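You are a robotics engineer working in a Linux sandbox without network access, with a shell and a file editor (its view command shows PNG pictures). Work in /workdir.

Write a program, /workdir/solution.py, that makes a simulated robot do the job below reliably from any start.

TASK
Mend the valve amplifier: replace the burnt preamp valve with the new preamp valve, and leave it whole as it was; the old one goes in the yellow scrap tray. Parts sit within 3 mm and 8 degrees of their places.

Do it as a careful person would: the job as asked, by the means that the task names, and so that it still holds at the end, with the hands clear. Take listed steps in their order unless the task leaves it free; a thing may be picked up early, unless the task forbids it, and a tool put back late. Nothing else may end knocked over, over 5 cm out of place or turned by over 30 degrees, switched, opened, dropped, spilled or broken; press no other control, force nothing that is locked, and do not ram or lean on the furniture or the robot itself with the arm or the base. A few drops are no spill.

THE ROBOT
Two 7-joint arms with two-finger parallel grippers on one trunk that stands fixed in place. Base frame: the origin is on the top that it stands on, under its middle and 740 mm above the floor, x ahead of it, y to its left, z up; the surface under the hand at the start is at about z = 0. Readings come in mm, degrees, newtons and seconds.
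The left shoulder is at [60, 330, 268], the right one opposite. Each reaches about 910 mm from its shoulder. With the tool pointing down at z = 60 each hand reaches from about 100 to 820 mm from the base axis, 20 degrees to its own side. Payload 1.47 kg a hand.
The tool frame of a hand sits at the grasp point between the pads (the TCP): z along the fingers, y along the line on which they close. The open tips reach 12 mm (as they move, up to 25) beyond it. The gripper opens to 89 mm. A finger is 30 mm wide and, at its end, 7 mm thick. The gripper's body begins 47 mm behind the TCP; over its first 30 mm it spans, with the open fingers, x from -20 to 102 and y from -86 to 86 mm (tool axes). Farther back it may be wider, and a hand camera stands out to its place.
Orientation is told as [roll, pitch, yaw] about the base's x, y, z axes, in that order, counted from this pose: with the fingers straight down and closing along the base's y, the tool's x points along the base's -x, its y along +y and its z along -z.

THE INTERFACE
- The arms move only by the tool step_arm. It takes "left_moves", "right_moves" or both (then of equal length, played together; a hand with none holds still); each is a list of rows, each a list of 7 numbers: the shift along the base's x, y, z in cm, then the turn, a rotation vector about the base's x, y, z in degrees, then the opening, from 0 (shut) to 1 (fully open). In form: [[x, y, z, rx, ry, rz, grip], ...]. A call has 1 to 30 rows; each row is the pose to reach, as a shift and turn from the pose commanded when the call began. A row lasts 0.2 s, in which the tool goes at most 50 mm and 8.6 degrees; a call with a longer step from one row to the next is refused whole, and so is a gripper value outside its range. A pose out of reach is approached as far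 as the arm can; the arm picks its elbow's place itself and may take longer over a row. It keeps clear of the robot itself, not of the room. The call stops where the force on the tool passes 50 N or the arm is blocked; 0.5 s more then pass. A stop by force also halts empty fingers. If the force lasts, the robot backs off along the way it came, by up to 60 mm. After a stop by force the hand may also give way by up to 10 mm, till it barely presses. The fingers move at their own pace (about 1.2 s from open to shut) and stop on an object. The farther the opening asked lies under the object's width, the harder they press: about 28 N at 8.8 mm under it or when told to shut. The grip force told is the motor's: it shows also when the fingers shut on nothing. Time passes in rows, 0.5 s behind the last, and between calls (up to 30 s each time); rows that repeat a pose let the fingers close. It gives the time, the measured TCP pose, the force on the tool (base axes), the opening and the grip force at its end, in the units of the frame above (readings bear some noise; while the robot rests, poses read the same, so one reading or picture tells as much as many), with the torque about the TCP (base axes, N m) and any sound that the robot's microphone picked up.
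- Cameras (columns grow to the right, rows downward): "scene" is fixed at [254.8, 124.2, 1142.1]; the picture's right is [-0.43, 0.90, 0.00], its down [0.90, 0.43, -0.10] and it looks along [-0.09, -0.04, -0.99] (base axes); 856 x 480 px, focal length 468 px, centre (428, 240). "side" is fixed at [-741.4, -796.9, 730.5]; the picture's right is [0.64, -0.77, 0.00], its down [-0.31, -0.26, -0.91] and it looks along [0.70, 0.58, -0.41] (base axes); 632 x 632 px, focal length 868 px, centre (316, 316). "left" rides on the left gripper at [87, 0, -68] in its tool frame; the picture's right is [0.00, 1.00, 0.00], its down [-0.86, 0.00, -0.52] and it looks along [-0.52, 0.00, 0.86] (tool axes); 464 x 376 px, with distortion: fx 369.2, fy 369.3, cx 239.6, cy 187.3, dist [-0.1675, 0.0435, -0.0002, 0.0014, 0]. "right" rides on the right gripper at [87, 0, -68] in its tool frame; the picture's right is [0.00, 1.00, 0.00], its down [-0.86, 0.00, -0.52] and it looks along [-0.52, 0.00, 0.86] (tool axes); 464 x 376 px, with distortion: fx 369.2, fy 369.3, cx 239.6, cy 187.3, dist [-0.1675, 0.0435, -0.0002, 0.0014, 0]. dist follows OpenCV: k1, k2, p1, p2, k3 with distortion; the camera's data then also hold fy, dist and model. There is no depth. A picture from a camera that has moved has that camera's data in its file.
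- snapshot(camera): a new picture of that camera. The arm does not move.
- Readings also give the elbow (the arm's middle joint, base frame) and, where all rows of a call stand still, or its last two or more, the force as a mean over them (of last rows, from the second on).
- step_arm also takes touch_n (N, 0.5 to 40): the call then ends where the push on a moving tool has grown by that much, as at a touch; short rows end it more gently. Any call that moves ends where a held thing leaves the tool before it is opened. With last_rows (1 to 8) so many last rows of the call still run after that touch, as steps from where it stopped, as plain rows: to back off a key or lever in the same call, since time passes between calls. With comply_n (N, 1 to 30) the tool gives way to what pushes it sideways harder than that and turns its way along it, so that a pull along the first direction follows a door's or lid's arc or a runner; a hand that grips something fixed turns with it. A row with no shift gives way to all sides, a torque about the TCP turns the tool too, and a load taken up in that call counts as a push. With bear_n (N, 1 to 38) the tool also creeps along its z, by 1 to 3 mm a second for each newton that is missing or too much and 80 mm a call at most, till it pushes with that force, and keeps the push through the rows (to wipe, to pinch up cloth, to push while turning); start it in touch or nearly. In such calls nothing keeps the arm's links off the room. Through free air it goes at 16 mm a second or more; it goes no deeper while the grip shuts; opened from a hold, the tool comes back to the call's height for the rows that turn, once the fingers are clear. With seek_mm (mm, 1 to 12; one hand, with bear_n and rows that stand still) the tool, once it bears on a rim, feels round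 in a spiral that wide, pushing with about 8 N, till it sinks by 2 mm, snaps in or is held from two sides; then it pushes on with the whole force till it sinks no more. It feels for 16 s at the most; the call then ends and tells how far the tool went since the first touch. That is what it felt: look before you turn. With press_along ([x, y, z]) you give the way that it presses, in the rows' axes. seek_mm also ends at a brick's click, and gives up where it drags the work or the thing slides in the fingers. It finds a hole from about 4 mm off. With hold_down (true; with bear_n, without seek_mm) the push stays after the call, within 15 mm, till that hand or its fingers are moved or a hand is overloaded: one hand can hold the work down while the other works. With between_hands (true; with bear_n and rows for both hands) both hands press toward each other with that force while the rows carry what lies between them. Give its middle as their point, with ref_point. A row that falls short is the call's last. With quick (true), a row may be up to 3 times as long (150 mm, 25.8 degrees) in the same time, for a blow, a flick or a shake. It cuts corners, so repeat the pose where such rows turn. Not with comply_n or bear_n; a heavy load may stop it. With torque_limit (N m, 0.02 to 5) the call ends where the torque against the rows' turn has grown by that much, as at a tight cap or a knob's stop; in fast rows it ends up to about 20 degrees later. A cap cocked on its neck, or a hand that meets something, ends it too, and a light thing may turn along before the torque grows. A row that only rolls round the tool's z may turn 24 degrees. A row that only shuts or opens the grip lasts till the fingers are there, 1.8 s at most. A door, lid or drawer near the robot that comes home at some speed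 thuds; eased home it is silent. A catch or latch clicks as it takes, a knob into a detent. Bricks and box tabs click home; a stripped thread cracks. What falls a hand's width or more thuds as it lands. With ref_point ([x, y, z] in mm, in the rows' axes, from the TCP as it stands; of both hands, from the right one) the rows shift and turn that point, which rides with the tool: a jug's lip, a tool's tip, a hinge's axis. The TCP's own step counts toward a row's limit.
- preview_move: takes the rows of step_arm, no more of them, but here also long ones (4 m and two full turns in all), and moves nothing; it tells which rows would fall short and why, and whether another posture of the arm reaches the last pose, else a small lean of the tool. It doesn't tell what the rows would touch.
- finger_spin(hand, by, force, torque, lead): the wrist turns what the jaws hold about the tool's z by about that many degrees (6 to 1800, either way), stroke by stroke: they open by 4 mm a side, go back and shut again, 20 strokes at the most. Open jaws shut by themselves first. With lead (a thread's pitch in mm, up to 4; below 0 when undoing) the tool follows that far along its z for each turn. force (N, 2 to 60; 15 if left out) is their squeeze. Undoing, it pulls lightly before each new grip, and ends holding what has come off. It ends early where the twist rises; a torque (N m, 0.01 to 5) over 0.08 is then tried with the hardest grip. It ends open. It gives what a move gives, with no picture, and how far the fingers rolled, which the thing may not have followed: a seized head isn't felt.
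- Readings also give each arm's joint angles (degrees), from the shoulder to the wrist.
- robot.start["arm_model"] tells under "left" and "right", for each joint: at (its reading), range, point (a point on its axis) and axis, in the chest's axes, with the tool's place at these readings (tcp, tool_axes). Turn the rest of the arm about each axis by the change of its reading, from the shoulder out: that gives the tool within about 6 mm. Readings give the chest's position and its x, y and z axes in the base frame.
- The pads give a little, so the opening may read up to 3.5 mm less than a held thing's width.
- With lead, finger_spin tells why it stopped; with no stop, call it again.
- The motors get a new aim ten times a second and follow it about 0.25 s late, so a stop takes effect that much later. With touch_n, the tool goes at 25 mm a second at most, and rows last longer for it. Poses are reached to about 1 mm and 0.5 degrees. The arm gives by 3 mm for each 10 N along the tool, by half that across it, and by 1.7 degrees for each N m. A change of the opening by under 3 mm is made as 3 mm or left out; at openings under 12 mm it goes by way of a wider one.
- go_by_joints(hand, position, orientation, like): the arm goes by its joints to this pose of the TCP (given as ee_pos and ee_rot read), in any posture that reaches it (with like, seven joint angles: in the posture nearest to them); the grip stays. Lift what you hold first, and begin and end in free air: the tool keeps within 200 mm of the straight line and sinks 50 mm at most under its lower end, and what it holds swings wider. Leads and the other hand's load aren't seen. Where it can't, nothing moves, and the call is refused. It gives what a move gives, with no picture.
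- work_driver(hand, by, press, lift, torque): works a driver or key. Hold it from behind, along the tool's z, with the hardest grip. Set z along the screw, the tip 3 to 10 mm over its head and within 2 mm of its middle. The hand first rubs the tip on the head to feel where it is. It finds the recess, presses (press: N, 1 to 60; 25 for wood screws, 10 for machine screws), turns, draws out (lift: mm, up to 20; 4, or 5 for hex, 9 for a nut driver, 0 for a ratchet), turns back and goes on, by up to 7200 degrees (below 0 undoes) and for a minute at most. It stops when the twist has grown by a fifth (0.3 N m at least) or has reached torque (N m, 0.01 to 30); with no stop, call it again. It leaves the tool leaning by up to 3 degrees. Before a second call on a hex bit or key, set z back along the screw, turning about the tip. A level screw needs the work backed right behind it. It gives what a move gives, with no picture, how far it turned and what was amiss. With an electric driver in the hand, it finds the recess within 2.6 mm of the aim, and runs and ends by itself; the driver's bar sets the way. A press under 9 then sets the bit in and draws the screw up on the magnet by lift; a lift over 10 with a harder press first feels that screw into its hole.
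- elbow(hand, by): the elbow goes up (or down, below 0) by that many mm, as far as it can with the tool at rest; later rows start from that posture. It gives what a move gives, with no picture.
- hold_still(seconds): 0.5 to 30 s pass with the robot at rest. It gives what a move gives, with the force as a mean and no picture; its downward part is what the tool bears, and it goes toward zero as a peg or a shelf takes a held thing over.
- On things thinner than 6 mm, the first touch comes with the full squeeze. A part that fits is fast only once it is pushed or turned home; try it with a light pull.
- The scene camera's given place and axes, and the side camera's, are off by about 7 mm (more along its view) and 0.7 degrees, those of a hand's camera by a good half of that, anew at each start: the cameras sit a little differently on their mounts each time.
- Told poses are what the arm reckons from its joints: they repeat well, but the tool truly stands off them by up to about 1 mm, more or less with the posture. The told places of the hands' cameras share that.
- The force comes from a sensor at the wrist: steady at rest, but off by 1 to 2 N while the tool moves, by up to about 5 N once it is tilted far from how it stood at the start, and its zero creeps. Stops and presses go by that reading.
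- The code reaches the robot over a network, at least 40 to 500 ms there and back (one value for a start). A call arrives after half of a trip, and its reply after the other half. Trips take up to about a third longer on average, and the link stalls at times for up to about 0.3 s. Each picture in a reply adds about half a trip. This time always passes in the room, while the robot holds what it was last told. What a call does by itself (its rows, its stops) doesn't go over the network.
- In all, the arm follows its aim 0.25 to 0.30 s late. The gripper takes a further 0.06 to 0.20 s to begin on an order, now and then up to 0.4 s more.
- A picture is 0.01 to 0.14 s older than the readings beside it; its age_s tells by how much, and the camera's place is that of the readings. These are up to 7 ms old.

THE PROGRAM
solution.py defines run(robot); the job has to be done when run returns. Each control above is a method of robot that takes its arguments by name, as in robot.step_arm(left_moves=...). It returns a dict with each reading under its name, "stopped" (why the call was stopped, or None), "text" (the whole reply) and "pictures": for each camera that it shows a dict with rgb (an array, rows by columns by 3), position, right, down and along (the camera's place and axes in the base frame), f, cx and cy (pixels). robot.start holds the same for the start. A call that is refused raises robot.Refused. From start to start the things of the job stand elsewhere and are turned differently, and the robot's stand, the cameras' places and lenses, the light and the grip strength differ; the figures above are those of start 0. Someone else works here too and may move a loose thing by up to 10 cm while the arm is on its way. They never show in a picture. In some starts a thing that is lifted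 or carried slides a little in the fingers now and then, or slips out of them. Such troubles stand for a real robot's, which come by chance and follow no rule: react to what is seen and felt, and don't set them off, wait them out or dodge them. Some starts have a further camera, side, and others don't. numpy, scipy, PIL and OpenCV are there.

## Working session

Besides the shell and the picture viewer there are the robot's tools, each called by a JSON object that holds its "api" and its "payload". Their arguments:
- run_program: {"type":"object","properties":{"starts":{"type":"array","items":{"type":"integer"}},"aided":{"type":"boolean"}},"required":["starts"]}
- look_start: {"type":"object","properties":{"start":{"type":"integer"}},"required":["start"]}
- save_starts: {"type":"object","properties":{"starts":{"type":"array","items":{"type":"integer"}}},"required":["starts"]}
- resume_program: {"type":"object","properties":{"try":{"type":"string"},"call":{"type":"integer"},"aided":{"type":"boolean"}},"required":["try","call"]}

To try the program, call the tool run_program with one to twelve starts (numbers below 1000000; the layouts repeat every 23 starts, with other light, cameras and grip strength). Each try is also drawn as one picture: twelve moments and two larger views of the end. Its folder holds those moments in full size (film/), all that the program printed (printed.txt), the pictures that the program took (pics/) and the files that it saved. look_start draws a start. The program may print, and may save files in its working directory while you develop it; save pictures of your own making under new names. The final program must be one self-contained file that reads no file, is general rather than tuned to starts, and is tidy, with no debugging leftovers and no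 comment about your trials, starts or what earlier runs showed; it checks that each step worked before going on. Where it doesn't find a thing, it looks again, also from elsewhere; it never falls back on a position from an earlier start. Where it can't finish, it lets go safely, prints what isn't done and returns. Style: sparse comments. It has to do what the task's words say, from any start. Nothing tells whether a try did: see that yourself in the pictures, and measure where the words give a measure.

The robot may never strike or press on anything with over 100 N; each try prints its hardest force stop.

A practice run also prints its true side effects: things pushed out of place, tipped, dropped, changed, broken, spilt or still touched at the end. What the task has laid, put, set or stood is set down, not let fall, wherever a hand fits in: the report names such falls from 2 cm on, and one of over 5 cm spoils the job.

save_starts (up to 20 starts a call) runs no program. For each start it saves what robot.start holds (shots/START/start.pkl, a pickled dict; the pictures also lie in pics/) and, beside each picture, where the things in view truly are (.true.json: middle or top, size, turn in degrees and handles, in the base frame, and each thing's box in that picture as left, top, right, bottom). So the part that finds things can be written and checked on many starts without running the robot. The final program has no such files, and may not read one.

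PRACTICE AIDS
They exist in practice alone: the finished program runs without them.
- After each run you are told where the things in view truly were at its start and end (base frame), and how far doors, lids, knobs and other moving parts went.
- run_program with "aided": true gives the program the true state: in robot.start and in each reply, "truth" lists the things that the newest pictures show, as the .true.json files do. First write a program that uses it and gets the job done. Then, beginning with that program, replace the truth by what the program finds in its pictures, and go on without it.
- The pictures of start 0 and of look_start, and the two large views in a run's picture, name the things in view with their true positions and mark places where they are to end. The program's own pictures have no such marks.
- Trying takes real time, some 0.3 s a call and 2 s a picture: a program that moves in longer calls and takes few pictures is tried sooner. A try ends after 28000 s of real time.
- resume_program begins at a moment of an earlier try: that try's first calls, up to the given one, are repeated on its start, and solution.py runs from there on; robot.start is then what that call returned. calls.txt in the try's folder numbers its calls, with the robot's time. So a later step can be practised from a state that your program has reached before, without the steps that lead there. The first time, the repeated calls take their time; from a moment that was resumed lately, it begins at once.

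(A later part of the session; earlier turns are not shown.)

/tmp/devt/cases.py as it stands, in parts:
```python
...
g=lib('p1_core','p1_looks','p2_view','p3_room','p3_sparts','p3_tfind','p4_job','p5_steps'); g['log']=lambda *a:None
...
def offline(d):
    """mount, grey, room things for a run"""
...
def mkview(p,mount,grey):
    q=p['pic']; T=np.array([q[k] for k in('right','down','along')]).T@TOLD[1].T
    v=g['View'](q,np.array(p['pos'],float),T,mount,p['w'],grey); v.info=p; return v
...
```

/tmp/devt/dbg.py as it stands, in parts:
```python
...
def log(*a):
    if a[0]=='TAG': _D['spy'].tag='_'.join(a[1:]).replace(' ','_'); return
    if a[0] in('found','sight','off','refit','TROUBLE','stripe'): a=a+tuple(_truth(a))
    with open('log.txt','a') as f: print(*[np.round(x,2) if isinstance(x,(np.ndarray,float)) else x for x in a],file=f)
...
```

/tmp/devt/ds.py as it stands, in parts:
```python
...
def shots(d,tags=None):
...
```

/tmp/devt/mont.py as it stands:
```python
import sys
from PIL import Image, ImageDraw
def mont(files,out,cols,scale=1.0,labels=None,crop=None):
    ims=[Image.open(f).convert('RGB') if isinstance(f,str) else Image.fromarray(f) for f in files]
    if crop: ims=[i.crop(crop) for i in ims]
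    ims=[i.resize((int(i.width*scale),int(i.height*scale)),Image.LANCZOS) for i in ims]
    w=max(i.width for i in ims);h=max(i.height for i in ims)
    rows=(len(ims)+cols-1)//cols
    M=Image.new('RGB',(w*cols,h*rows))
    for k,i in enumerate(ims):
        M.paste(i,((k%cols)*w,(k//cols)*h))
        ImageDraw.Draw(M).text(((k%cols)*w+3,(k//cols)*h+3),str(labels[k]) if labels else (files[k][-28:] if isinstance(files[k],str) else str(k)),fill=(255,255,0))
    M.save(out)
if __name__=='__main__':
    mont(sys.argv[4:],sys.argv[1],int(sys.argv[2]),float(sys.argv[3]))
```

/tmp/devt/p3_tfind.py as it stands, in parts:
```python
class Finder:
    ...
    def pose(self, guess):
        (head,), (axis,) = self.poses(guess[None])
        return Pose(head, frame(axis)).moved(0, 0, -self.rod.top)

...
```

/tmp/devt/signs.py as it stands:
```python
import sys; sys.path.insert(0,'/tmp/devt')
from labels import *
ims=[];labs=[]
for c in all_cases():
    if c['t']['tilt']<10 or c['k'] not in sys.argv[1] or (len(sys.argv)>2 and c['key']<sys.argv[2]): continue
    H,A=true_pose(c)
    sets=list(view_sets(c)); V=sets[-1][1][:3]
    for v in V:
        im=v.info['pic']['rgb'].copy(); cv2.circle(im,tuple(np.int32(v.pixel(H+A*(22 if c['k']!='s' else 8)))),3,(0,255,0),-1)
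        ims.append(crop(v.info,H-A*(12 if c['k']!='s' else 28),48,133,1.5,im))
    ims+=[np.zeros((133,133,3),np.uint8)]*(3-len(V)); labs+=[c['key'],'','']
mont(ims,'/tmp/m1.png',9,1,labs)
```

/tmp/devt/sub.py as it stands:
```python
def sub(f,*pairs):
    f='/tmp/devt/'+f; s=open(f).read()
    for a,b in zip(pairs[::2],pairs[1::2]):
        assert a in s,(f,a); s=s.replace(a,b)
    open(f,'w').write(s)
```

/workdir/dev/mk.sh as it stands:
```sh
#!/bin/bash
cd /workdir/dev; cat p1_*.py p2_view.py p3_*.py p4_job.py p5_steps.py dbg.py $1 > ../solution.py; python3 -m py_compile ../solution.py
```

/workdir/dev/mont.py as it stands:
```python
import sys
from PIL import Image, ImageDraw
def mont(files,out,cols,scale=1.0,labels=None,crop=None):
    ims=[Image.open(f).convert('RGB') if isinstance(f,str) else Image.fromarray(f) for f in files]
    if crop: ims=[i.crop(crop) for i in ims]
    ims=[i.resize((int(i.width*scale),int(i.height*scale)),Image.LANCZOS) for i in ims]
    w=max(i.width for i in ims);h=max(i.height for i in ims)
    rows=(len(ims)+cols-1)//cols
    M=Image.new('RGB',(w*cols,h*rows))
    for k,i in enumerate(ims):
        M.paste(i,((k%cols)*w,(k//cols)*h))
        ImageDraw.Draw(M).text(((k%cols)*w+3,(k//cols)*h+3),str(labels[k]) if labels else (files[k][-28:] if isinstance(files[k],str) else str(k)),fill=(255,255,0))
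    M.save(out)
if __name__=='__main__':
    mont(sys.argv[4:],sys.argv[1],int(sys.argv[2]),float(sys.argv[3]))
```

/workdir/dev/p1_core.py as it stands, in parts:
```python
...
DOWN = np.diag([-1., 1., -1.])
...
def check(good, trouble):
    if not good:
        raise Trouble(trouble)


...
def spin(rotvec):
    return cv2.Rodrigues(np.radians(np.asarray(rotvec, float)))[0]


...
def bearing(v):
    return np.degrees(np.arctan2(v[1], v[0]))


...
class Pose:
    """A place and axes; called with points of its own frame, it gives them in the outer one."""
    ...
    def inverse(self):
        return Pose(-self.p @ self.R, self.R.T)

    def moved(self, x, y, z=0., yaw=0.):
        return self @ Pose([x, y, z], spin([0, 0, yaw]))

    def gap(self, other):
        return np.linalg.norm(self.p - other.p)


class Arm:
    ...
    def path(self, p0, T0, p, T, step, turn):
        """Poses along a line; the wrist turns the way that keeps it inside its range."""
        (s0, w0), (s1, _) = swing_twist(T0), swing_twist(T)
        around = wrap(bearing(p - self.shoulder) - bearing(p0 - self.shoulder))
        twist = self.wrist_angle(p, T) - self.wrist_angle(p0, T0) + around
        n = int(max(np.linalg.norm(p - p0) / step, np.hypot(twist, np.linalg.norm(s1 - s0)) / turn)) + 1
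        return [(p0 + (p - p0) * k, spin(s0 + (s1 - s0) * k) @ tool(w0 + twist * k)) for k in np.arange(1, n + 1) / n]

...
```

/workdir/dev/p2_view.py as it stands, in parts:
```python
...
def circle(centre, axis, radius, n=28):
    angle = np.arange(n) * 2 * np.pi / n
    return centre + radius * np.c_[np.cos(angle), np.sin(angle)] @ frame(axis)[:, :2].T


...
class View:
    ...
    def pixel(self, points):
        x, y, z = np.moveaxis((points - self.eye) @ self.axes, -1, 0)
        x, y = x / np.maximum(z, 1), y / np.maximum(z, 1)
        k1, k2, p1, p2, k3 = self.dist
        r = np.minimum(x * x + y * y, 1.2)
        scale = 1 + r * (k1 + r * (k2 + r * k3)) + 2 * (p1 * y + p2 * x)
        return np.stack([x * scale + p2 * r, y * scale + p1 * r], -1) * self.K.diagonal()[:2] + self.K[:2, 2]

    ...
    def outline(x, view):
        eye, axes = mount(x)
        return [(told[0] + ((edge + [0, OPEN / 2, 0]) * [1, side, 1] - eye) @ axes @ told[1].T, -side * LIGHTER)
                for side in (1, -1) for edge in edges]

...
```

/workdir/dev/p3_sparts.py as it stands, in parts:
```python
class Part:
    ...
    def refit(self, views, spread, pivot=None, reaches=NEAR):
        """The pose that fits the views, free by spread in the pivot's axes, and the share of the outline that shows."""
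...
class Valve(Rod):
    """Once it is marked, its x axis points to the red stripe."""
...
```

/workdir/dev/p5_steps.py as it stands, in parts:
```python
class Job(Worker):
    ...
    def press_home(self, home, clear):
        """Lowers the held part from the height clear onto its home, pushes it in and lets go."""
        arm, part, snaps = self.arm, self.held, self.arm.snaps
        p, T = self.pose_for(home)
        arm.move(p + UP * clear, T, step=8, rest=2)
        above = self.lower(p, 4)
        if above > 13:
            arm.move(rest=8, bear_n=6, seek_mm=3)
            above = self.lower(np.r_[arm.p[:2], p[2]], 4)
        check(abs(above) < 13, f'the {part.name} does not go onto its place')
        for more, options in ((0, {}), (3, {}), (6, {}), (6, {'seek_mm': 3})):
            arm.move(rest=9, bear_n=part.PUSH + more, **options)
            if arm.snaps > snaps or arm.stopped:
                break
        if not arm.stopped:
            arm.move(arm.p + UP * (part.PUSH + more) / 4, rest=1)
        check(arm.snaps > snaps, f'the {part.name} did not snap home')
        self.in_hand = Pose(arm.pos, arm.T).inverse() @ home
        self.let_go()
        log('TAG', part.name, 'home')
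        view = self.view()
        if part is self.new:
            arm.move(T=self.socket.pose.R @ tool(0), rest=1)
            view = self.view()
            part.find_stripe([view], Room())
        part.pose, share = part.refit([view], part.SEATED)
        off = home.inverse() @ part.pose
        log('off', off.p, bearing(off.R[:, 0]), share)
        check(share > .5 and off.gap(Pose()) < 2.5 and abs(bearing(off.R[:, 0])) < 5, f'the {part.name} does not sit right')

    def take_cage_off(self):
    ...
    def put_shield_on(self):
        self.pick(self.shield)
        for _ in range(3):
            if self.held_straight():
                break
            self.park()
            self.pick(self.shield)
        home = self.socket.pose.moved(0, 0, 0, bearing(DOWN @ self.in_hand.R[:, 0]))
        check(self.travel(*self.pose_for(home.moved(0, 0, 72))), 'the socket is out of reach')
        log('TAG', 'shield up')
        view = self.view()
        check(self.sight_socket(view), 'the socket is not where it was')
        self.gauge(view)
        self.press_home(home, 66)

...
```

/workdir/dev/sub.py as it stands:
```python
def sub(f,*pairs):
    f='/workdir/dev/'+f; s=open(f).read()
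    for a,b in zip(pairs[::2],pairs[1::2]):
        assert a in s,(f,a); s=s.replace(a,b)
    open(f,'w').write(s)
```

```bash
cd /workdir/dev; sed -n 149,181p /workdir/runs/032_start221/log.txt | cut -c1-190; python3 mont.py /tmp/m1.png 4 1 /workdir/runs/032_start221/v141_new_valve_home.png /workdir/runs/032_start221/v163_new_valve_home.png /workdir/runs/032_start214/*new_valve_home.png
```

```text
TROUBLE the new valve does not sit right | T [135.0, 76.0, 89.0] -78.0 0
142 step l t 222.6 [133.6, 75.1, 249.4] [0.1, -0.2, 0.3] F [0.0, -0.2, 0.0] M [0.04, 0.01, 0.0] w 35.6 J [72, -42, 1, 149, 0, 73, -106]  
143 step l t 223.5 [133.2, 75.0, 249.5] [0.1, -0.2, 0.3] F [0.2, -0.2, 0.0] M [0.04, 0.02, 0.0] w 35.6 J [72, -42, 1, 149, 0, 73, -106]  
145 step l t 225.2 [134.1, 76.4, 152.1] [0.0, 0.0, 0.3] F [0.2, -0.3, 0.1] M [0.04, 0.02, 0.01] w 35.6 J [72, -37, 1, 162, 0, 54, -106]  
146 snap new_valve_over
refit socket 1 [ 0.38  0.23 -0.    0.   -0.   -0.  ] 0.55 | T [135.0, 76.0, 89.0] -78.0 0
147 step l t 226.4 [134.1, 76.3, 152.3] [0.0, 0.0, 0.3] F [0.2, -0.2, 0.1] M [0.03, 0.03, 0.0] w 35.6 J [72, -37, 1, 162, 0, 54, -106]  
148 step l t 229.1 [134.3, 76.3, 110.2] [0.0, 0.0, 0.3] F [0.2, -0.3, 0.0] M [0.04, 0.03, 0.0] w 35.6 J [72, -31, 1, 166, 0, 44, -106] {'touch_n': 4} 
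149 step l t 230.5 [134.4, 75.9, 110.5] [-0.1, 0.0, 0.4] F [0.5, -1.3, 0.6] M [0.02, 0.05, 0.04] w 20.8 J [72, -31, 1, 166, 0, 44, -106]  
150 snap new_valve_grip
stripe [0.91] 0 | T [135.0, 76.0, 89.0] -78.0 1
refit new valve 1 [ 1.42 -0.    0.    0.   -0.    0.38] 0.75 | T [135.0, 76.0, 89.0] -78.0 1
151 step l t 234.2 [134.7, 76.2, 176.4] [0.0, 0.0, 0.3] F [0.2, -0.2, 0.0] M [0.01, 0.03, 0.0] w 20.8 J [72, -39, 0, 159, 0, 60, -106]  ['heard: pop']
153 step l t 235.7 [136.3, 76.5, 150.1] [0.1, 0.0, -11.2] F [0.2, -0.2, 0.0] M [0.04, 0.03, 0.01] w 20.8 J [74, -37, -1, 162, -1, 54, -116]  
154 snap socket
refit socket 1 [-0.04 -0.32 -0.    0.    0.   -0.  ] 1.0 | T [137.0, 77.0, 128.0] -90.0 0
stripe [0.83] 0 | T [137.0, 77.0, 128.0] -90.0 0
refit new valve 1 [-0.    0.   -0.3  -0.   -0.    0.66] 0.76 | T [137.0, 77.0, 128.0] -90.0 0
refit new valve 1 [-0.    0.   -0.42 -0.   -0.    0.92] 0.75 | T [137.0, 77.0, 128.0] -90.0 0
refit new valve 1 [-0.    0.   -0.46 -0.   -0.    0.9 ] 0.84 | T [137.0, 77.0, 128.0] -90.0 0
155 step l t 237.8 [136.3, 75.9, 123.7] [0.1, 0.0, -10.1] F [0.2, -0.1, 0.0] M [0.0, 0.04, 0.0] w 20.8 J [74, -33, -1, 165, -1, 48, -115]  
156 step l t 239.4 [135.4, 75.7, 116.2] [0.2, 0.1, -10.1] F [-0.9, 1.1, 1.3] M [0.08, 0.1, 0.0] w 20.8 J [74, -32, -1, 165, -1, 46, -115] {'touch_n': 4} ["stopped in row 5 (left hand): the f
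157 step l t 242.1 [135.8, 75.5, 110.3] [0.4, 0.3, -10.2] F [-5.8, 7.8, 16.5] M [0.34, 0.2, 0.0] w 20.8 J [74, -30, -1, 166, -1, 45, -116] {'bear_n': 16} ['heard: snap']
158 step l t 243.1 [135.8, 75.6, 110.3] [0.3, 0.3, -10.2] F [-4.5, 3.2, 6.2] M [0.16, 0.17, -0.01] w 20.8 J [74, -30, -1, 166, -1, 45, -116]  
159 step l t 244.8 [135.7, 75.6, 110.4] [0.3, 0.2, -10.2] F [0.3, -0.1, 0.1] M [0.02, 0.04, 0.0] w 35.6 J [74, -30, -1, 166, -1, 45, -116]  
160 step l t 246.4 [136.5, 76.2, 150.6] [0.1, 0.2, -10.2] F [0.2, -0.2, -0.1] M [0.03, 0.02, 0.01] w 35.6 J [74, -36, -1, 162, -1, 54, -116]  
161 snap new_valve_home
162 step l t 247.9 [136.4, 76.1, 150.4] [0.1, 0.2, 0.3] F [0.1, -0.3, 0.0] M [0.03, 0.02, -0.01] w 35.6 J [72, -36, 0, 162, 0, 54, -107]  
163 snap new_valve_home
stripe [0.82] 2 | T [136.0, 76.0, 89.0] -89.0 2
refit new valve 1 [-0.   -0.    3.25 -0.   -0.   -0.61] 1.0 | T [136.0, 76.0, 89.0] -89.0 2
off [ 0.   -0.    3.25] 1.39 1.0 | T [136.0, 76.0, 89.0] -89.0 2
TROUBLE the new valve does not sit right | T [136.0, 76.0, 89.0] -89.0 2
```

View /tmp/m1.png

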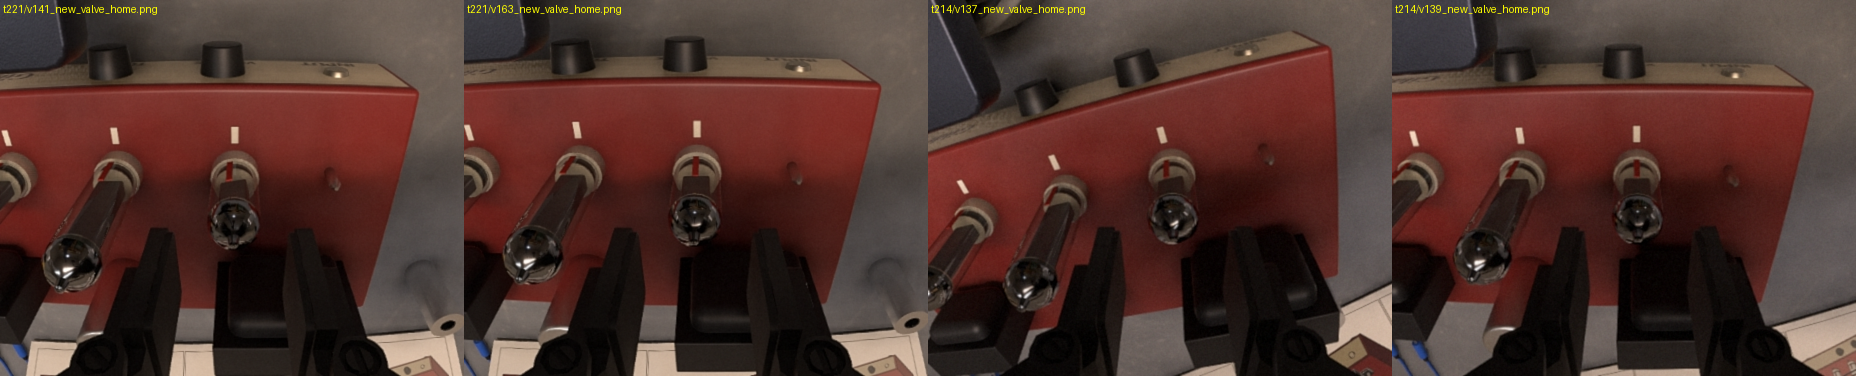

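```bash
cd /workdir/dev; cat > t_stripe.py <<'E'
from cases import *
globals().update({k:v for k,v in g.items() if k!='log'})
ims=[]
for d in ['032_start221','032_start214','032_start219','032_start223','031_start200','031_start202','031_start205','031_start209']:
    o=offline(d)
    S=shots(d,['new_valve_grip','socket','new_valve_home'])
    i=[k for k,p in enumerate(S) if p['tag']=='socket'][0]
    for p in (S[i-1],S[i],S[i+2]):
        v=mkview(p,o['mount'],o['grey']); t=p['t']['new preamp valve']
        val=Valve('new valve'); val.pose=Pose(np.array(t['centre'])-[0,0,27],spin([0,0,t['yaw']+270]))
        X=val.pose([10.7,0,16]); u=v.pixel(X); s=6
        M=np.array([[s,0,100-s*u[0]],[0,s,130-s*u[1]]])
        im=cv2.warpAffine(p['pic']['rgb'],M,(200,260),flags=cv2.INTER_CUBIC); im=np.uint8(np.clip(im*1.5,0,255))
        for pts,_ in val.outline(val.pose,v):
            for a in v.pixel(pts):
                b=M@[*a,1]; cv2.circle(im,(int(b[0]),int(b[1])),1,(0,255,0),-1)
        ims.append(im)
mont(ims,'/tmp/m1.png',9,1)
E
OMP_NUM_THREADS=1 python3 t_stripe.py
```

```text
(no output)
```

View /tmp/m1.png

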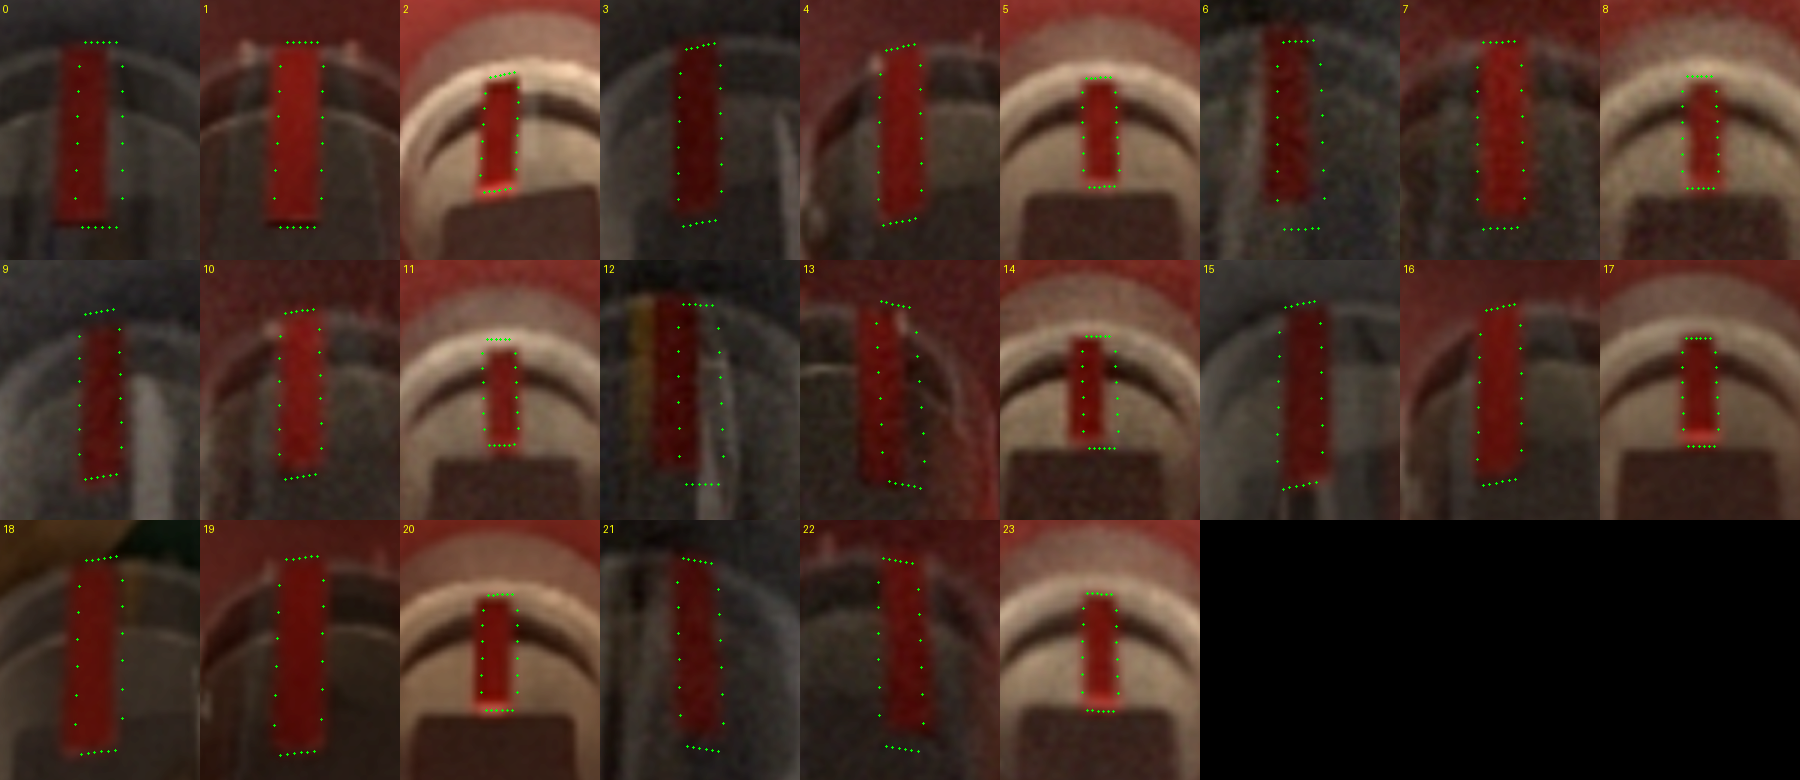

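```bash
cd /workdir/dev; cat > /tmp/ed.py <<'E'
import sys; sys.path.insert(0,'/workdir/dev')
from sub import sub
sub('p5_steps.py',"""        part.pose, share = part.refit([view], part.SEATED)
        off = home.inverse() @ part.pose
""","""        pose, share = part.refit([view], part.SEATED)
        off = home.inverse() @ pose
""","""        check(share > .5 and off.gap(Pose()) < 2.5 and abs(bearing(off.R[:, 0])) < 5, f'the {part.name} does not sit right')
""","""        check(share > .5 and (abs(np.r_[off.p, bearing(off.R[:, 0])]) < [2, 2, 5, 5]).all(), f'the {part.name} does not sit right')
""","""        home = self.socket.pose.moved(0, 0, 0, bearing(DOWN @ self.in_hand.R[:, 0]))
""","""        turn = bearing(DOWN @ self.in_hand.R[:, 0])
        home = self.socket.pose.moved(0, 0, 0, 180 if abs(turn) > 155 else turn)
""")
E
python3 /tmp/ed.py; grep -h "^off" /workdir/runs/03[12]_*/log.txt | grep -v "89.0\]" | cut -c1-100 | head -30; cat /tmp/train_v.txt; pgrep -af train2
```

```text
off [0.79 0.11 0.06] 0.46 0.75 | T [135.0, 20.0, 115.0] -90.0 0
off [-0.16  0.43 -0.23] 0.24 0.91 | T [135.0, 20.0, 115.0] -90.0 0
off [-0.67  0.6  -0.01] 0.13 0.92 | T [135.0, 20.0, 115.0] -90.0 0
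off [-0.3  -0.01 -0.92] -0.01 0.81 | T [135.0, 70.0, 115.0] -90.0 0
off [0.94 0.48 0.33] 0.09 0.89 | T [135.0, 20.0, 115.0] -90.0 0
off [ 0.18  0.09 -0.16] 0.05 0.93 | T [135.0, 20.0, 115.0] -90.0 0
off [0.54 0.5  0.18] 0.13 0.93 | T [135.0, 20.0, 115.0] -90.0 0
off [ 0.25  0.18 -0.31] 0.41 0.89 | T [135.0, 20.0, 115.0] -90.0 0
off [ 0.26  0.13 -0.33] 0.28 0.96 | T [135.0, 70.0, 115.0] -90.0 0
off [0.35 0.29 0.31] -0.05 0.87 | T [135.0, 70.0, 115.0] -90.0 0
off [ 0.17  0.13 -0.14] 0.13 0.89 | T [135.0, 20.0, 115.0] -90.0 0
off [0.29 0.24 0.25] -0.18 0.92 | T [135.0, 70.0, 115.0] -90.0 0
off [ 0.34  0.37 -0.44] 0.05 0.91 | T [135.0, 20.0, 115.0] -90.0 0
off [-0.85 -0.25 -0.15] 0.01 0.92 | T [135.0, 20.0, 115.0] -90.0 0
off [-0.11 -0.2  -0.86] -0.22 0.86 | T [135.0, 20.0, 115.0] -90.0 0
off [-0.02  0.35  0.94] -0.08 0.94 | T [135.0, 70.0, 115.0] -90.0 0
off [0.07 0.4  0.74] 0.07 0.89 | T [135.0, 20.0, 115.0] -90.0 0
off [-0.33 -0.35 -1.05] 0.23 0.87 | T [135.0, 20.0, 115.0] -90.0 0
off [-0.06 -0.21 -0.28] 0.07 0.95 | T [135.0, 70.0, 115.0] -90.0 0
off [ 0.04 -0.22 -0.48] 0.25 0.95 | T [135.0, 20.0, 115.0] -90.0 0
off [ 0.37  0.45 -0.08] 0.06 0.83 | T [135.0, 20.0, 115.0] -90.0 0
off [ 0.13 -0.22 -0.45] 0.32 0.85 | T [135.0, 20.0, 115.0] -90.0 0
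Traceback (most recent call last):
  File "/tmp/devt/train2.py", line 81, in <module>
    with contextlib.redirect_stdout(io.StringIO() if i<n-1 else sys.stdout): mine(sys.argv[1],'-v' in sys.argv,([a[2:] for a in sys.argv if a.startswith('-k')]+[None])[0])
                                                                             ~~~~^^^^^^^^^^^^^^^^^^^^^^^^^^^^^^^^^^^^^^^^^^^^^^^^^^^^^^^^^^^^^^^^^^^^^^^^^^^^^^^^^^^^^^^^^^
  File "/tmp/devt/train2.py", line 28, in mine
    for tag,V,room in view_sets(case):
                      ~~~~~~~~~^^^^^^
  File "/tmp/devt/labels.py", line 15, in view_sets
    d=c['d']; room=room_of(d,cage=c['k']=='v' and d<'015'); o=offline(d); S=shots(d)
                   ~~~~~~~^^^^^^^^^^^^^^^^^^^^^^^^^^^^^^^^
  File "/tmp/devt/cases.py", line 22, in room_of
    o=offline(d); r=g['Room'](); r.things={k:v.astype(float) for k,v in o['things'].items()}; r.bare=o['bare']
  File "/tmp/devt/cases.py", line 13, in offline
    job.shots=[(p['pic'],np.array(p['pos'],float),g['camera_axes'](p['pic'])@TOLD[1].T) for p in S]; job.told=TOLD; job.map_table()
                                                                                                                    ~~~~~~~~~~~~~^^
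  File "<string>", line 1062, in map_table
  File "<string>", line 375, in measure_mount
  File "<string>", line 26, in check
Trouble: the fingers are not to be seen
```

```bash
cd /workdir/dev; cat > /tmp/ed.py <<'E'
import sys; sys.path.insert(0,'/workdir/dev')
from sub import sub
sub('p5_steps.py',"""        check(share > .5 and (abs(np.r_[off.p, bearing(off.R[:, 0])]) < [2, 2, 5, 5]).all(), f'the {part.name} does not sit right')
""","""        close = abs(np.r_[off.p, bearing(off.R[:, 0])]) < [2, 2, 5 if part is self.new else 3, 5]
        check(share > .5 and close.all(), f'the {part.name} does not sit right')
""")
E
python3 /tmp/ed.py; cat train2.py labels.py; diff /tmp/devt/cases.py cases.py; cat /tmp/train_s.txt | tail -5; ls /tmp/devt
```

```text
import sys,time; sys.path.insert(0,'/workdir/dev')
from cases import *
from labels import *
globals().update({k:v for k,v in g.items() if k not in('log',)})
from scipy.optimize import minimize
np.set_printoptions(precision=2,suppress=True,linewidth=220)
rng=np.random.default_rng(1)
ROD={'v':('new valve',True),'d':('new valve',True),'o':('burnt valve',True),'s':('shield',False)}
def true_X(f,H,A):
    X=np.array([[H[0],H[1],0,bearing(A),round(np.degrees(np.arccos(np.clip(A[2],-1,1))))]],float)
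    if X[0,4]>85: X[0,4]=90
    if X[0,4]<5: X[0,4]=0
    X[0,2]=H[2]-f.poses(X)[0][0,2]
    if abs(X[0,2])<3: X[0,2]=0
    return X
def write(L):
    out='\n\nLOOKS = {\n'
    for n,two in L.items():
        out+=f"    '{n}': ("+(',\n'+' '*(len(n)+9)).join('dict('+', '.join(f'{a}={b:g}' for a,b in w.items())+')' for w in two)+'),\n'
    open('/workdir/dev/p1_looks.py','w').write(out[:-2]+'}\n')
def mine(kinds,verbose,only=None):
  for case in all_cases():
    d,k,t,key=case['d'],case['k'],case['t'],case['key']
    kk='v' if k=='d' else k
    if kk not in kinds or (only and only not in key): continue
    rod=Valve(ROD[k][0]) if ROD[k][1] else Shield(); H,A=true_pose(case)
    f_=f'/tmp/data_{kk}.pkl'; DATA=DD.setdefault(kk,pickle.load(open(f_,'rb')) if os.path.exists(f_) else {})
    for tag,V,room in view_sets(case):
        t0=time.time(); far='far' in tag
        M_=[np.eye(3)-np.outer(v.axes[:,2],v.axes[:,2]) for v in V]; aim=np.linalg.solve(sum(M_)+1e-6*np.eye(3),sum(m@v.eye for m,v in zip(M_,V)))
        away=d>'015' and len(V)>1 and np.linalg.norm((aim-H)[:2])>(150 if far else 50)
        if len(V)<2 and d>'015': continue
        f=Finder(rod,V,room,aim if away else H+rng.normal(0,25 if far else 4,3)*[1,1,0])
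        S=f.seeds(150 if far else 60)
        if not len(S): continue
        S=S[np.argsort(-f.score(S))]
        X,s=f.refine(S); tt=time.time()-t0
        Xa=np.r_[X,f.refine(S,1,1.5)[0],f.refine(S[S[:,4]==0],3)[0],f.refine(S[S[:,4]>0],3)[0]]
        Xt0=true_X(f,H,A)
        if Xt0[0,4]==90:
            fl=Xt0.copy(); fl[0,:2]=(H-A*(2*rod.top-rod.length))[:2]; fl[0,3]+=180; Xa=np.r_[Xa,f.refine(fl.repeat(3,0),4,1.5)[0]]
        sa=f.score(Xa); F,cnt=f.mean_traits(Xa); Hs,As=f.poses(Xa)
        mid=lambda H,A:H-A*(rod.top-rod.length/2)
        err=np.linalg.norm(mid(Hs,As)-mid(H,A),axis=1); ang=np.degrees(np.arccos(np.clip(As@A,-1,1)))
        bad=((err>13)|(ang>40))&(cnt>0)
        Xt,st=f.refine(Xt0.repeat(4,0),4,.6); Ft,ct=f.mean_traits(Xt[:1]); names=list(F)
        M=np.array([F[n] for n in names]).T; pen=sa-np.where(Xa[:,4]==0,*(sum(w*F.get(n,1) for n,w in l.items()) for l in rod.looks))
        D=DATA.setdefault((key,tag),dict(neg=np.zeros((0,len(names)+2)))); D['names']=names
        D['pos']=np.r_[[Ft[n][0] for n in names],Xt[0,4]==0] if ct[0]>0 and not case.get('hard') and not away else None; D['w']=1+1.5*(15<Xt0[0,4]<75)
        new=np.c_[M,Xa[:,4]==0,np.minimum(pen,0)*(pen<-.6)][bad][np.argsort(-sa[bad])]
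        D['neg']=np.r_[D['neg'],new[new[:,-2]==0][:30],new[new[:,-2]==1][:20]][-250:]
        ok=err[0]<6 and ang[0]<15; riv=sa[bad].max() if bad.any() else -9
        if away:
            if riv>-3.5: print(key,tag,'AWAY rival %.1f'%riv,X[0].round(),flush=True)
        elif not ok or verbose or st[0]<0 or riv>st[0]-1: print(key,tag.ljust(5),'t%d'%Xt0[0,4],len(V),ct[0],'%.1fs'%tt,'OK ' if ok else 'BAD','true %.1f'%st[0],'best %.1f'%s[0],'rival %.1f'%riv,'err %.1f ang %.0f'%(err[0],ang[0]),X[0].round() if not ok else '',flush=True)
  for kk in DD: pickle.dump(DD[kk],open(f'/tmp/data_{kk}.pkl','wb'))
def solve(kinds):
  for kk in kinds:
    D=list(pickle.load(open(f'/tmp/data_{kk}.pkl','rb')).values()); names=D[0]['names']; two=[]
    for up in (1,0):
        P=np.array([v['pos'][:-1] for v in D if v['pos'] is not None and v['pos'][-1]==up]).reshape(-1,len(names))
        Wp=np.array([v.get('w',1) for v in D if v['pos'] is not None and v['pos'][-1]==up])
        N_=[v['neg'][v['neg'][:,-2]==up] for v in D]; N_=[n for n in N_ if len(n)]
        Nf=np.concatenate(N_); idx=np.repeat(np.arange(len(N_)),[len(n) for n in N_]); k=len(P)/len(N_)
        def loss(w):
            zp=P@w[:-1]+w[-1]; z=Nf[:,:-2]@w[:-1]+w[-1]+Nf[:,-1]
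            e=np.exp(np.minimum(2*z,60)); S=np.bincount(idx,e)+1e-30; zz=np.log(S)/2
            l=(Wp*np.logaddexp(0,1-zp)).sum()+np.logaddexp(0,zz).sum()*k**.5+.05*(w[:-1]**2).sum()+.25*np.sqrt(w[:-1]**2+.003).sum()
            gp=-Wp/(1+np.exp(zp-1)); gn=(k**.5/(1+np.exp(-zz)))[idx]*e/S[idx]
            return l,np.r_[P.T@gp+Nf[:,:-2].T@gn+.1*w[:-1]+.25*w[:-1]/np.sqrt(w[:-1]**2+.003),gp.sum()+gn.sum()]
        w=minimize(loss,np.zeros(len(names)+1),jac=True).x
        small=abs(w[:-1])<.3; w[-1]+=P.mean(0)[small]@w[:-1][small]
        two.append({**{n:round(x,1) for n,x,sm in zip(names,w,small) if not sm},'bias':round(w[-1],1)})
        print(kk,'up' if up else 'lying',len(P),{a:float(b) for a,b in two[-1].items()})
    L=lib('p1_looks')['LOOKS']; L[ROD[kk][0]]=tuple(two); write(L); LOOKS[ROD[kk][0]]=tuple(two)
DD={}
if __name__=='__main__':
    import io,contextlib
    n=int(sys.argv[2])
    for i in range(n):
        with contextlib.redirect_stdout(io.StringIO() if i<n-1 else sys.stdout): mine(sys.argv[1],'-v' in sys.argv,([a[2:] for a in sys.argv if a.startswith('-k')]+[None])[0])
        if '-n' not in sys.argv:
            with contextlib.redirect_stdout(io.StringIO() if i<n-1 else sys.stdout): solve(sys.argv[1])
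from cases import *
FLIP={'27_78s139','20_19v88','25_41v119','25_42v82','13_12o','13_2d','13_23d','13_5s','13_8o','14_42v','16_19v80','16_19v185','19_65v13','19_60s125','19_62o182','19_64o116','19_66o258','19_67o162','19_66s226'}
HARD={'12_4d'}
def all_cases():
    for d,k,t in cases():
        key=f'{d[1:3]}_{d[9:]}{k}'
        yield dict(d=d,k=k,t=t,key=key,hard=key in HARD,sets={x:[p['n'] for p in pickle.load(open(f'/workdir/runs/{d}/pics.pkl','rb')) if p['tag']==k+x] for x in('far','near')})
def true_pose(c):
    t=c['t']; top,L=(57,57) if c['k']=='s' else (39.5,54)
    p=np.array(t['centre']); y=np.radians(t['yaw']+90+180*(c['key'] in FLIP)); ti=np.radians(t['tilt'])
    a=np.array([np.cos(y)*np.sin(ti),np.sin(y)*np.sin(ti),np.cos(ti)])
    if t['tilt']<5: p[2]=t['foot_top_z'][0]+L/2
    return p+a*(top-L/2),a
def view_sets(c):
    d=c['d']; room=room_of(d,cage=c['k']=='v' and d<'015'); o=offline(d); S=shots(d)
    for tag,ns in c['sets'].items():
        V=[mkview(p,o['mount'],o['grey']) for p in S if p['n'] in ns]
        if V: yield tag,V,room
SKIP={'19_60s158','19_62s134'}
_old=all_cases
PART={'new':'v','shield':'s','burnt':'o'}
def all_cases():
    yield from _old()
    for d in sorted(x.split('/')[-1] for x in glob.glob('/workdir/runs/0*') if x.split('/')[-1]>'015'):
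        f=f'/workdir/runs/{d}/pics.pkl'
        if not os.path.exists(f): continue
        P=pickle.load(open(f,'rb')); groups=[]
        if sum(p['tag']=='survey' for p in P)<3 or not P[0]['truth']: continue
        last=None
        for p in P:
            w=p['tag'].split('_')
            if w[0] in PART and w[-1] in('far','near'):
                if last==p['tag'] and len(groups[-1][2])<(3 if w[-1]=='far' or w[0]!='new' else 4): groups[-1][2].append(p)
                else: groups.append((PART[w[0]],w[-1],[p]))
            last=p['tag']
        cs=[]
        for k,tag,ps in groups:
            T=[t for p in ps for t in p['truth'] if t['name']==N[k]]
            if not T and len(ps)>1:
                cs.append(dict(d=d,k=k,t=dict(centre=[2000,2000,27],yaw=0,tilt=0,foot_top_z=[0,54]),key=f'{d[1:3]}_{d[9:]}{k}{ps[0]["n"]}x',sets={tag:[q['n'] for q in ps]})); continue
            if len(T)<2 or T[0]['centre']!=T[-1]['centre']: continue
            t=T[0]; p=ps[0]['pic']
            same=[c for c in cs if c['k']==k and c['t']['centre']==t['centre']]
            if same: same[-1]['sets'][tag+('' if tag not in same[-1]['sets'] else str(ps[0]['n']))]=[q['n'] for q in ps]
            else: cs.append(dict(d=d,k=k,t=t,key=f'{d[1:3]}_{d[9:]}{k}{ps[0]["n"]}',sets={tag:[q['n'] for q in ps]}))
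        for c in cs:
            c['hard']=c['key'] in HARD
            if c['key'] not in SKIP: yield c
1c1
< import sys,pickle,os; sys.path.insert(0,'/tmp/devt')
---
> import sys,pickle,os; sys.path.insert(0,'/workdir/dev')
30_3s241 far   t90 3 3 1.8s OK  true -1.1 best -1.1 rival -1.9 err 0.7 ang 2 
31_207s50 near  t90 3 3 1.9s BAD true 0.2 best 1.1 rival 1.1 err 1.4 ang 179 [268. 242.   0. 235.  90.]
31_207s50 far74 t90 3 3 2.8s OK  true 0.6 best 0.6 rival 0.0 err 1.9 ang 1 
s up 22 {'tint': -0.4, 'dark_side': -1.0, 'sharp_side': 1.9, 'dark_head': -3.1, 'sharp_head': 0.9, 'dark_neck': -3.7, 'sharp_neck': 1.3, 'hole': 5.9, 'streak': -0.6, 'bias': -11.4}
s lying 51 {'busy_cap': -2.1, 'busy_body': 0.6, 'busy_ground': -3.0, 'tint': -2.0, 'cap': 1.3, 'core': -1.9, 'dark_side': -5.7, 'sharp_side': 1.6, 'dark_head': 0.3, 'sharp_head': -3.4, 'sharp_foot': 4.8, 'dark_neck': 2.3, 'sharp_neck': 4.0, 'hole': 7.0, 'mouth': 5.9, 'streak': 5.7, 'bias': -14.1}
a1.py
a2.py
a3.py
a4.py
a5.py
arm.py
base.py
cam.py
cases.py
dbg.py
ds.py
e1.py
e2.py
e3.py
e4.py
e5.py
fin.py
kin.py
labels.py
mont.py
p1_core.py
p1_looks.py
p2_view.py
p3_room.py
p3_sparts.py
p3_tfind.py
p4_job.py
p5_steps.py
q.py
rodlab.py
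signs.py
sub.py
summ.py
t_fit.py
t_gauge.py
t_l5.py
t_map.py
t_opt.py
t_reach.py
t_up.py
train1.py
train2.py
```

```bash
cd /workdir/dev; cat /tmp/train_s.txt | cut -c1-140 | head -60; cat signs.py t_l5.py; cat p1_looks.py
```

```text
13_11s far   t90 3 3 1.8s OK  true -1.0 best -0.8 rival -2.0 err 2.5 ang 10 
13_2s far   t90 3 3 1.6s OK  true -0.3 best -0.3 rival -0.9 err 1.3 ang 1 
13_2s near  t90 3 3 1.8s OK  true 0.1 best 0.1 rival -0.2 err 1.7 ang 1 
13_23s far   t90 3 2 1.3s BAD true -4.7 best -2.3 rival -3.7 err 6.4 ang 28 [353. 286.   0.  85.  90.]
13_23s near  t90 3 3 1.2s BAD true -3.0 best -2.2 rival -3.4 err 5.4 ang 15 [345. 280.   0.  98.  90.]
13_5s far   t90 3 3 1.9s OK  true 0.1 best 0.1 rival -0.4 err 1.5 ang 1 
19_60s125 far   t90 3 3 3.3s OK  true 0.3 best 0.5 rival 0.3 err 0.8 ang 5 
19_61s138 far   t90 3 3 1.5s OK  true 0.1 best 0.1 rival -0.7 err 1.3 ang 2 
19_61s138 near AWAY rival -0.3 [299. -14.   0. 229.  90.]
19_61s138 far165 t90 3 3 1.4s OK  true -0.2 best -0.2 rival -1.3 err 2.0 ang 1 
19_64s80 near AWAY rival -1.7 [ 254. -133.    0.   -6.   90.]
19_65s86 near  t90 3 3 1.3s OK  true -0.0 best -0.1 rival -2.0 err 1.0 ang 3 
19_65s123 far   t90 3 3 1.4s OK  true 0.2 best 0.3 rival 0.9 err 0.7 ang 1 
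19_65s123 near AWAY rival 1.5 [ 126. -218.   12.  132.   90.]
19_66s194 far   t90 3 3 2.0s OK  true -0.3 best 0.1 rival 0.0 err 3.1 ang 2 
19_66s194 near  t90 3 3 1.7s OK  true 1.3 best 1.4 rival 1.1 err 2.9 ang 2 
19_67s116 far   t90 3 3 1.7s OK  true -0.5 best -0.5 rival -2.3 err 2.3 ang 0 
19_67s116 near136 t90 3 3 2.0s OK  true -0.2 best -0.2 rival -1.0 err 1.6 ang 1 
27_78s139 far   t90 3 3 1.5s OK  true -0.3 best -0.3 rival -1.5 err 0.6 ang 1 
30_1s48 far AWAY rival -3.4 [135.  75.  60.  -2.   0.]
30_1s48 far58 t0 3 0 2.6s OK  true -24.5 best -1.3 rival -2.9 err 3.9 ang 0 
30_1s48 far76 AWAY rival -1.3 [ 87.  -1.   0. 302.  54.]
30_1s48 far96 AWAY rival -2.9 [233. -59.  60. 252.  67.]
30_1s48 far105 t0 3 0 1.6s OK  true -24.5 best -1.2 rival -2.6 err 3.7 ang 0 
30_1s48 far123 AWAY rival -1.2 [ 84.  -3.   0. 290.  49.]
30_1s48 far143 AWAY rival -2.9 [234. -60.  60. 253.  66.]
30_1s48 far152 t0 3 0 2.4s OK  true -24.5 best -1.1 rival -2.9 err 3.7 ang 0 
30_1s48 far170 AWAY rival -0.8 [ 85.  -3.   0. 290.  50.]
30_3s241 far   t90 3 3 1.8s OK  true -1.1 best -1.1 rival -1.9 err 0.7 ang 2 
31_207s50 near  t90 3 3 1.9s BAD true 0.2 best 1.1 rival 1.1 err 1.4 ang 179 [268. 242.   0. 235.  90.]
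31_207s50 far74 t90 3 3 2.8s OK  true 0.6 best 0.6 rival 0.0 err 1.9 ang 1 
s up 22 {'tint': -0.4, 'dark_side': -1.0, 'sharp_side': 1.9, 'dark_head': -3.1, 'sharp_head': 0.9, 'dark_neck': -3.7, 'sharp_neck': 1.3, 'ho
s lying 51 {'busy_cap': -2.1, 'busy_body': 0.6, 'busy_ground': -3.0, 'tint': -2.0, 'cap': 1.3, 'core': -1.9, 'dark_side': -5.7, 'sharp_side'
import sys; sys.path.insert(0,'/workdir/dev')
from labels import *
ims=[];labs=[]
for c in all_cases():
    if c['t']['tilt']<10 or c['k'] not in sys.argv[1] or (len(sys.argv)>2 and c['key']<sys.argv[2]): continue
    H,A=true_pose(c)
    sets=list(view_sets(c)); V=sets[-1][1][:3]
    for v in V:
        im=v.info['pic']['rgb'].copy(); cv2.circle(im,tuple(np.int32(v.pixel(H+A*(22 if c['k']!='s' else 8)))),3,(0,255,0),-1)
        ims.append(crop(v.info,H-A*(12 if c['k']!='s' else 28),48,133,1.5,im))
    ims+=[np.zeros((133,133,3),np.uint8)]*(3-len(V)); labs+=[c['key'],'','']
mont(ims,'/tmp/m1.png',9,1,labs)
from labels import *
globals().update({k:v for k,v in g.items() if k not in('log',)})
from train2 import true_X
for c in all_cases():
    if c['k']!='v' or not 10<c['t']['tilt']<85: continue
    H,A=true_pose(c); rod=Valve('new valve')
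    for tag,V,room in view_sets(c):
        near=np.mean([v.on_plane([[239,187]],25)[0] for v in V],0)
        if np.linalg.norm(near[:2]-H[:2])>(150 if 'far' in tag else 45): continue
        f=Finder(rod,V,room,near); X,s=f.search(190 if 'far' in tag else 45)
        Xt,st=f.refine(true_X(f,H,A).repeat(4,0),4,.6)
        print(c['key'],tag,len(V),'best',X[0].round(),round(s[0],1),f.mean_traits(X[:1])[1],'true',Xt[0].round(),round(st[0],1),f.mean_traits(Xt[:1])[1],flush=True)


LOOKS = {
    'new valve': (dict(busy_cap=4.8, busy_body=1.3, busy_ground=-4, tint=-6.9, band=-1.5, core=0.5, sharp_side=3.5, dark_head=4.6, sharp_head=5.3, dark_foot=-3.2, sharp_foot=5.7, dark_neck=2.5, sharp_neck=3.7, rings=1, busy_pins=-0.3, bias=-21.3),
                  dict(busy_cap=5.6, busy_body=-0.4, busy_ground=-1.3, tint=-4.7, cap=1.3, core=1.2, sharp_side=0.6, dark_head=4, sharp_head=3.5, dark_foot=0.7, sharp_foot=3.8, dark_neck=-0.3, sharp_neck=0.9, rings=6.2, pins=1.9, busy_pins=1.1, busy_pip=3.7, busy_beyond=-1.3, bright_pins=1.8, stripe=4.1, bias=-19.2)),
    'burnt valve': (dict(tint=1.4, cap=2.2, band=-1.9, core=-0.9, sharp_side=1.2, dark_head=-2.7, sharp_head=0.9, sharp_foot=1.3, dark_neck=-1.5, rings=3, bias=-12.2),
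                    dict(cap=1.4, band=-3.4, dark_side=2.1, sharp_side=2.8, dark_head=-3.8, sharp_head=1.4, sharp_foot=1.7, dark_neck=-3, rings=-1.4, pip=-0.6, comb_cap=-1.8, busy_pins=0.9, busy_pip=1.9, bright_pins=0.5, stripe=1.9, bias=-18.2)),
    'shield': (dict(dark_side=-0.4, sharp_side=1.5, dark_head=-3.6, sharp_head=0.5, dark_neck=-3.8, sharp_neck=1.2, hole=5.2, streak=-0.5, bias=-11.1),
               dict(busy_body=1.5, tint=-0.8, cap=0.4, dark_side=-4.5, sharp_side=0.3, dark_head=-0.7, sharp_head=-1.5, dark_foot=-1.3, sharp_foot=3.2, dark_neck=0.8, sharp_neck=2.1, hole=4, mouth=5.7, streak=3, bias=-12.4))}
```

```bash
cd /workdir/dev; ./mk.sh ""; cat > res.sh <<'E'
#!/bin/sh
cd /workdir/runs
for d in $1_*; do echo "$d $(tail -1 $d/printed.txt) | slips $(grep -c 'left the tool' $d/log.txt) | leant $(grep -c leant $d/log.txt) | $(grep TROUBLE $d/log.txt | cut -d'|' -f1 | cut -c9- | tr '\n' ';')"; done
E
chmod +x res.sh; ./res.sh 032
```

```text
032_start213 The amplifier is mended. | slips 0 | leant 0 | 
032_start214 The amplifier is mended. | slips 0 | leant 0 | 
032_start215 The amplifier is mended. | slips 0 | leant 0 | 
032_start216 The amplifier is mended. | slips 0 | leant 0 | 
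032_start217 The amplifier is mended. | slips 0 | leant 0 | 
032_start218 The amplifier is mended. | slips 0 | leant 0 | 
032_start219 The amplifier is mended. | slips 0 | leant 0 | 
032_start220 The amplifier is mended. | slips 0 | leant 0 | 
032_start221 Not done: fit the new valve, put the shield back, put the cage back. | slips 0 | leant 0 | the new valve does not sit right ;the new valve does not sit right ;the new valve does not sit right ;the new valve does not sit right ;
032_start222 The amplifier is mended. | slips 0 | leant 0 | 
032_start223 The amplifier is mended. | slips 0 | leant 0 | 
032_start224 The amplifier is mended. | slips 0 | leant 0 | 
```

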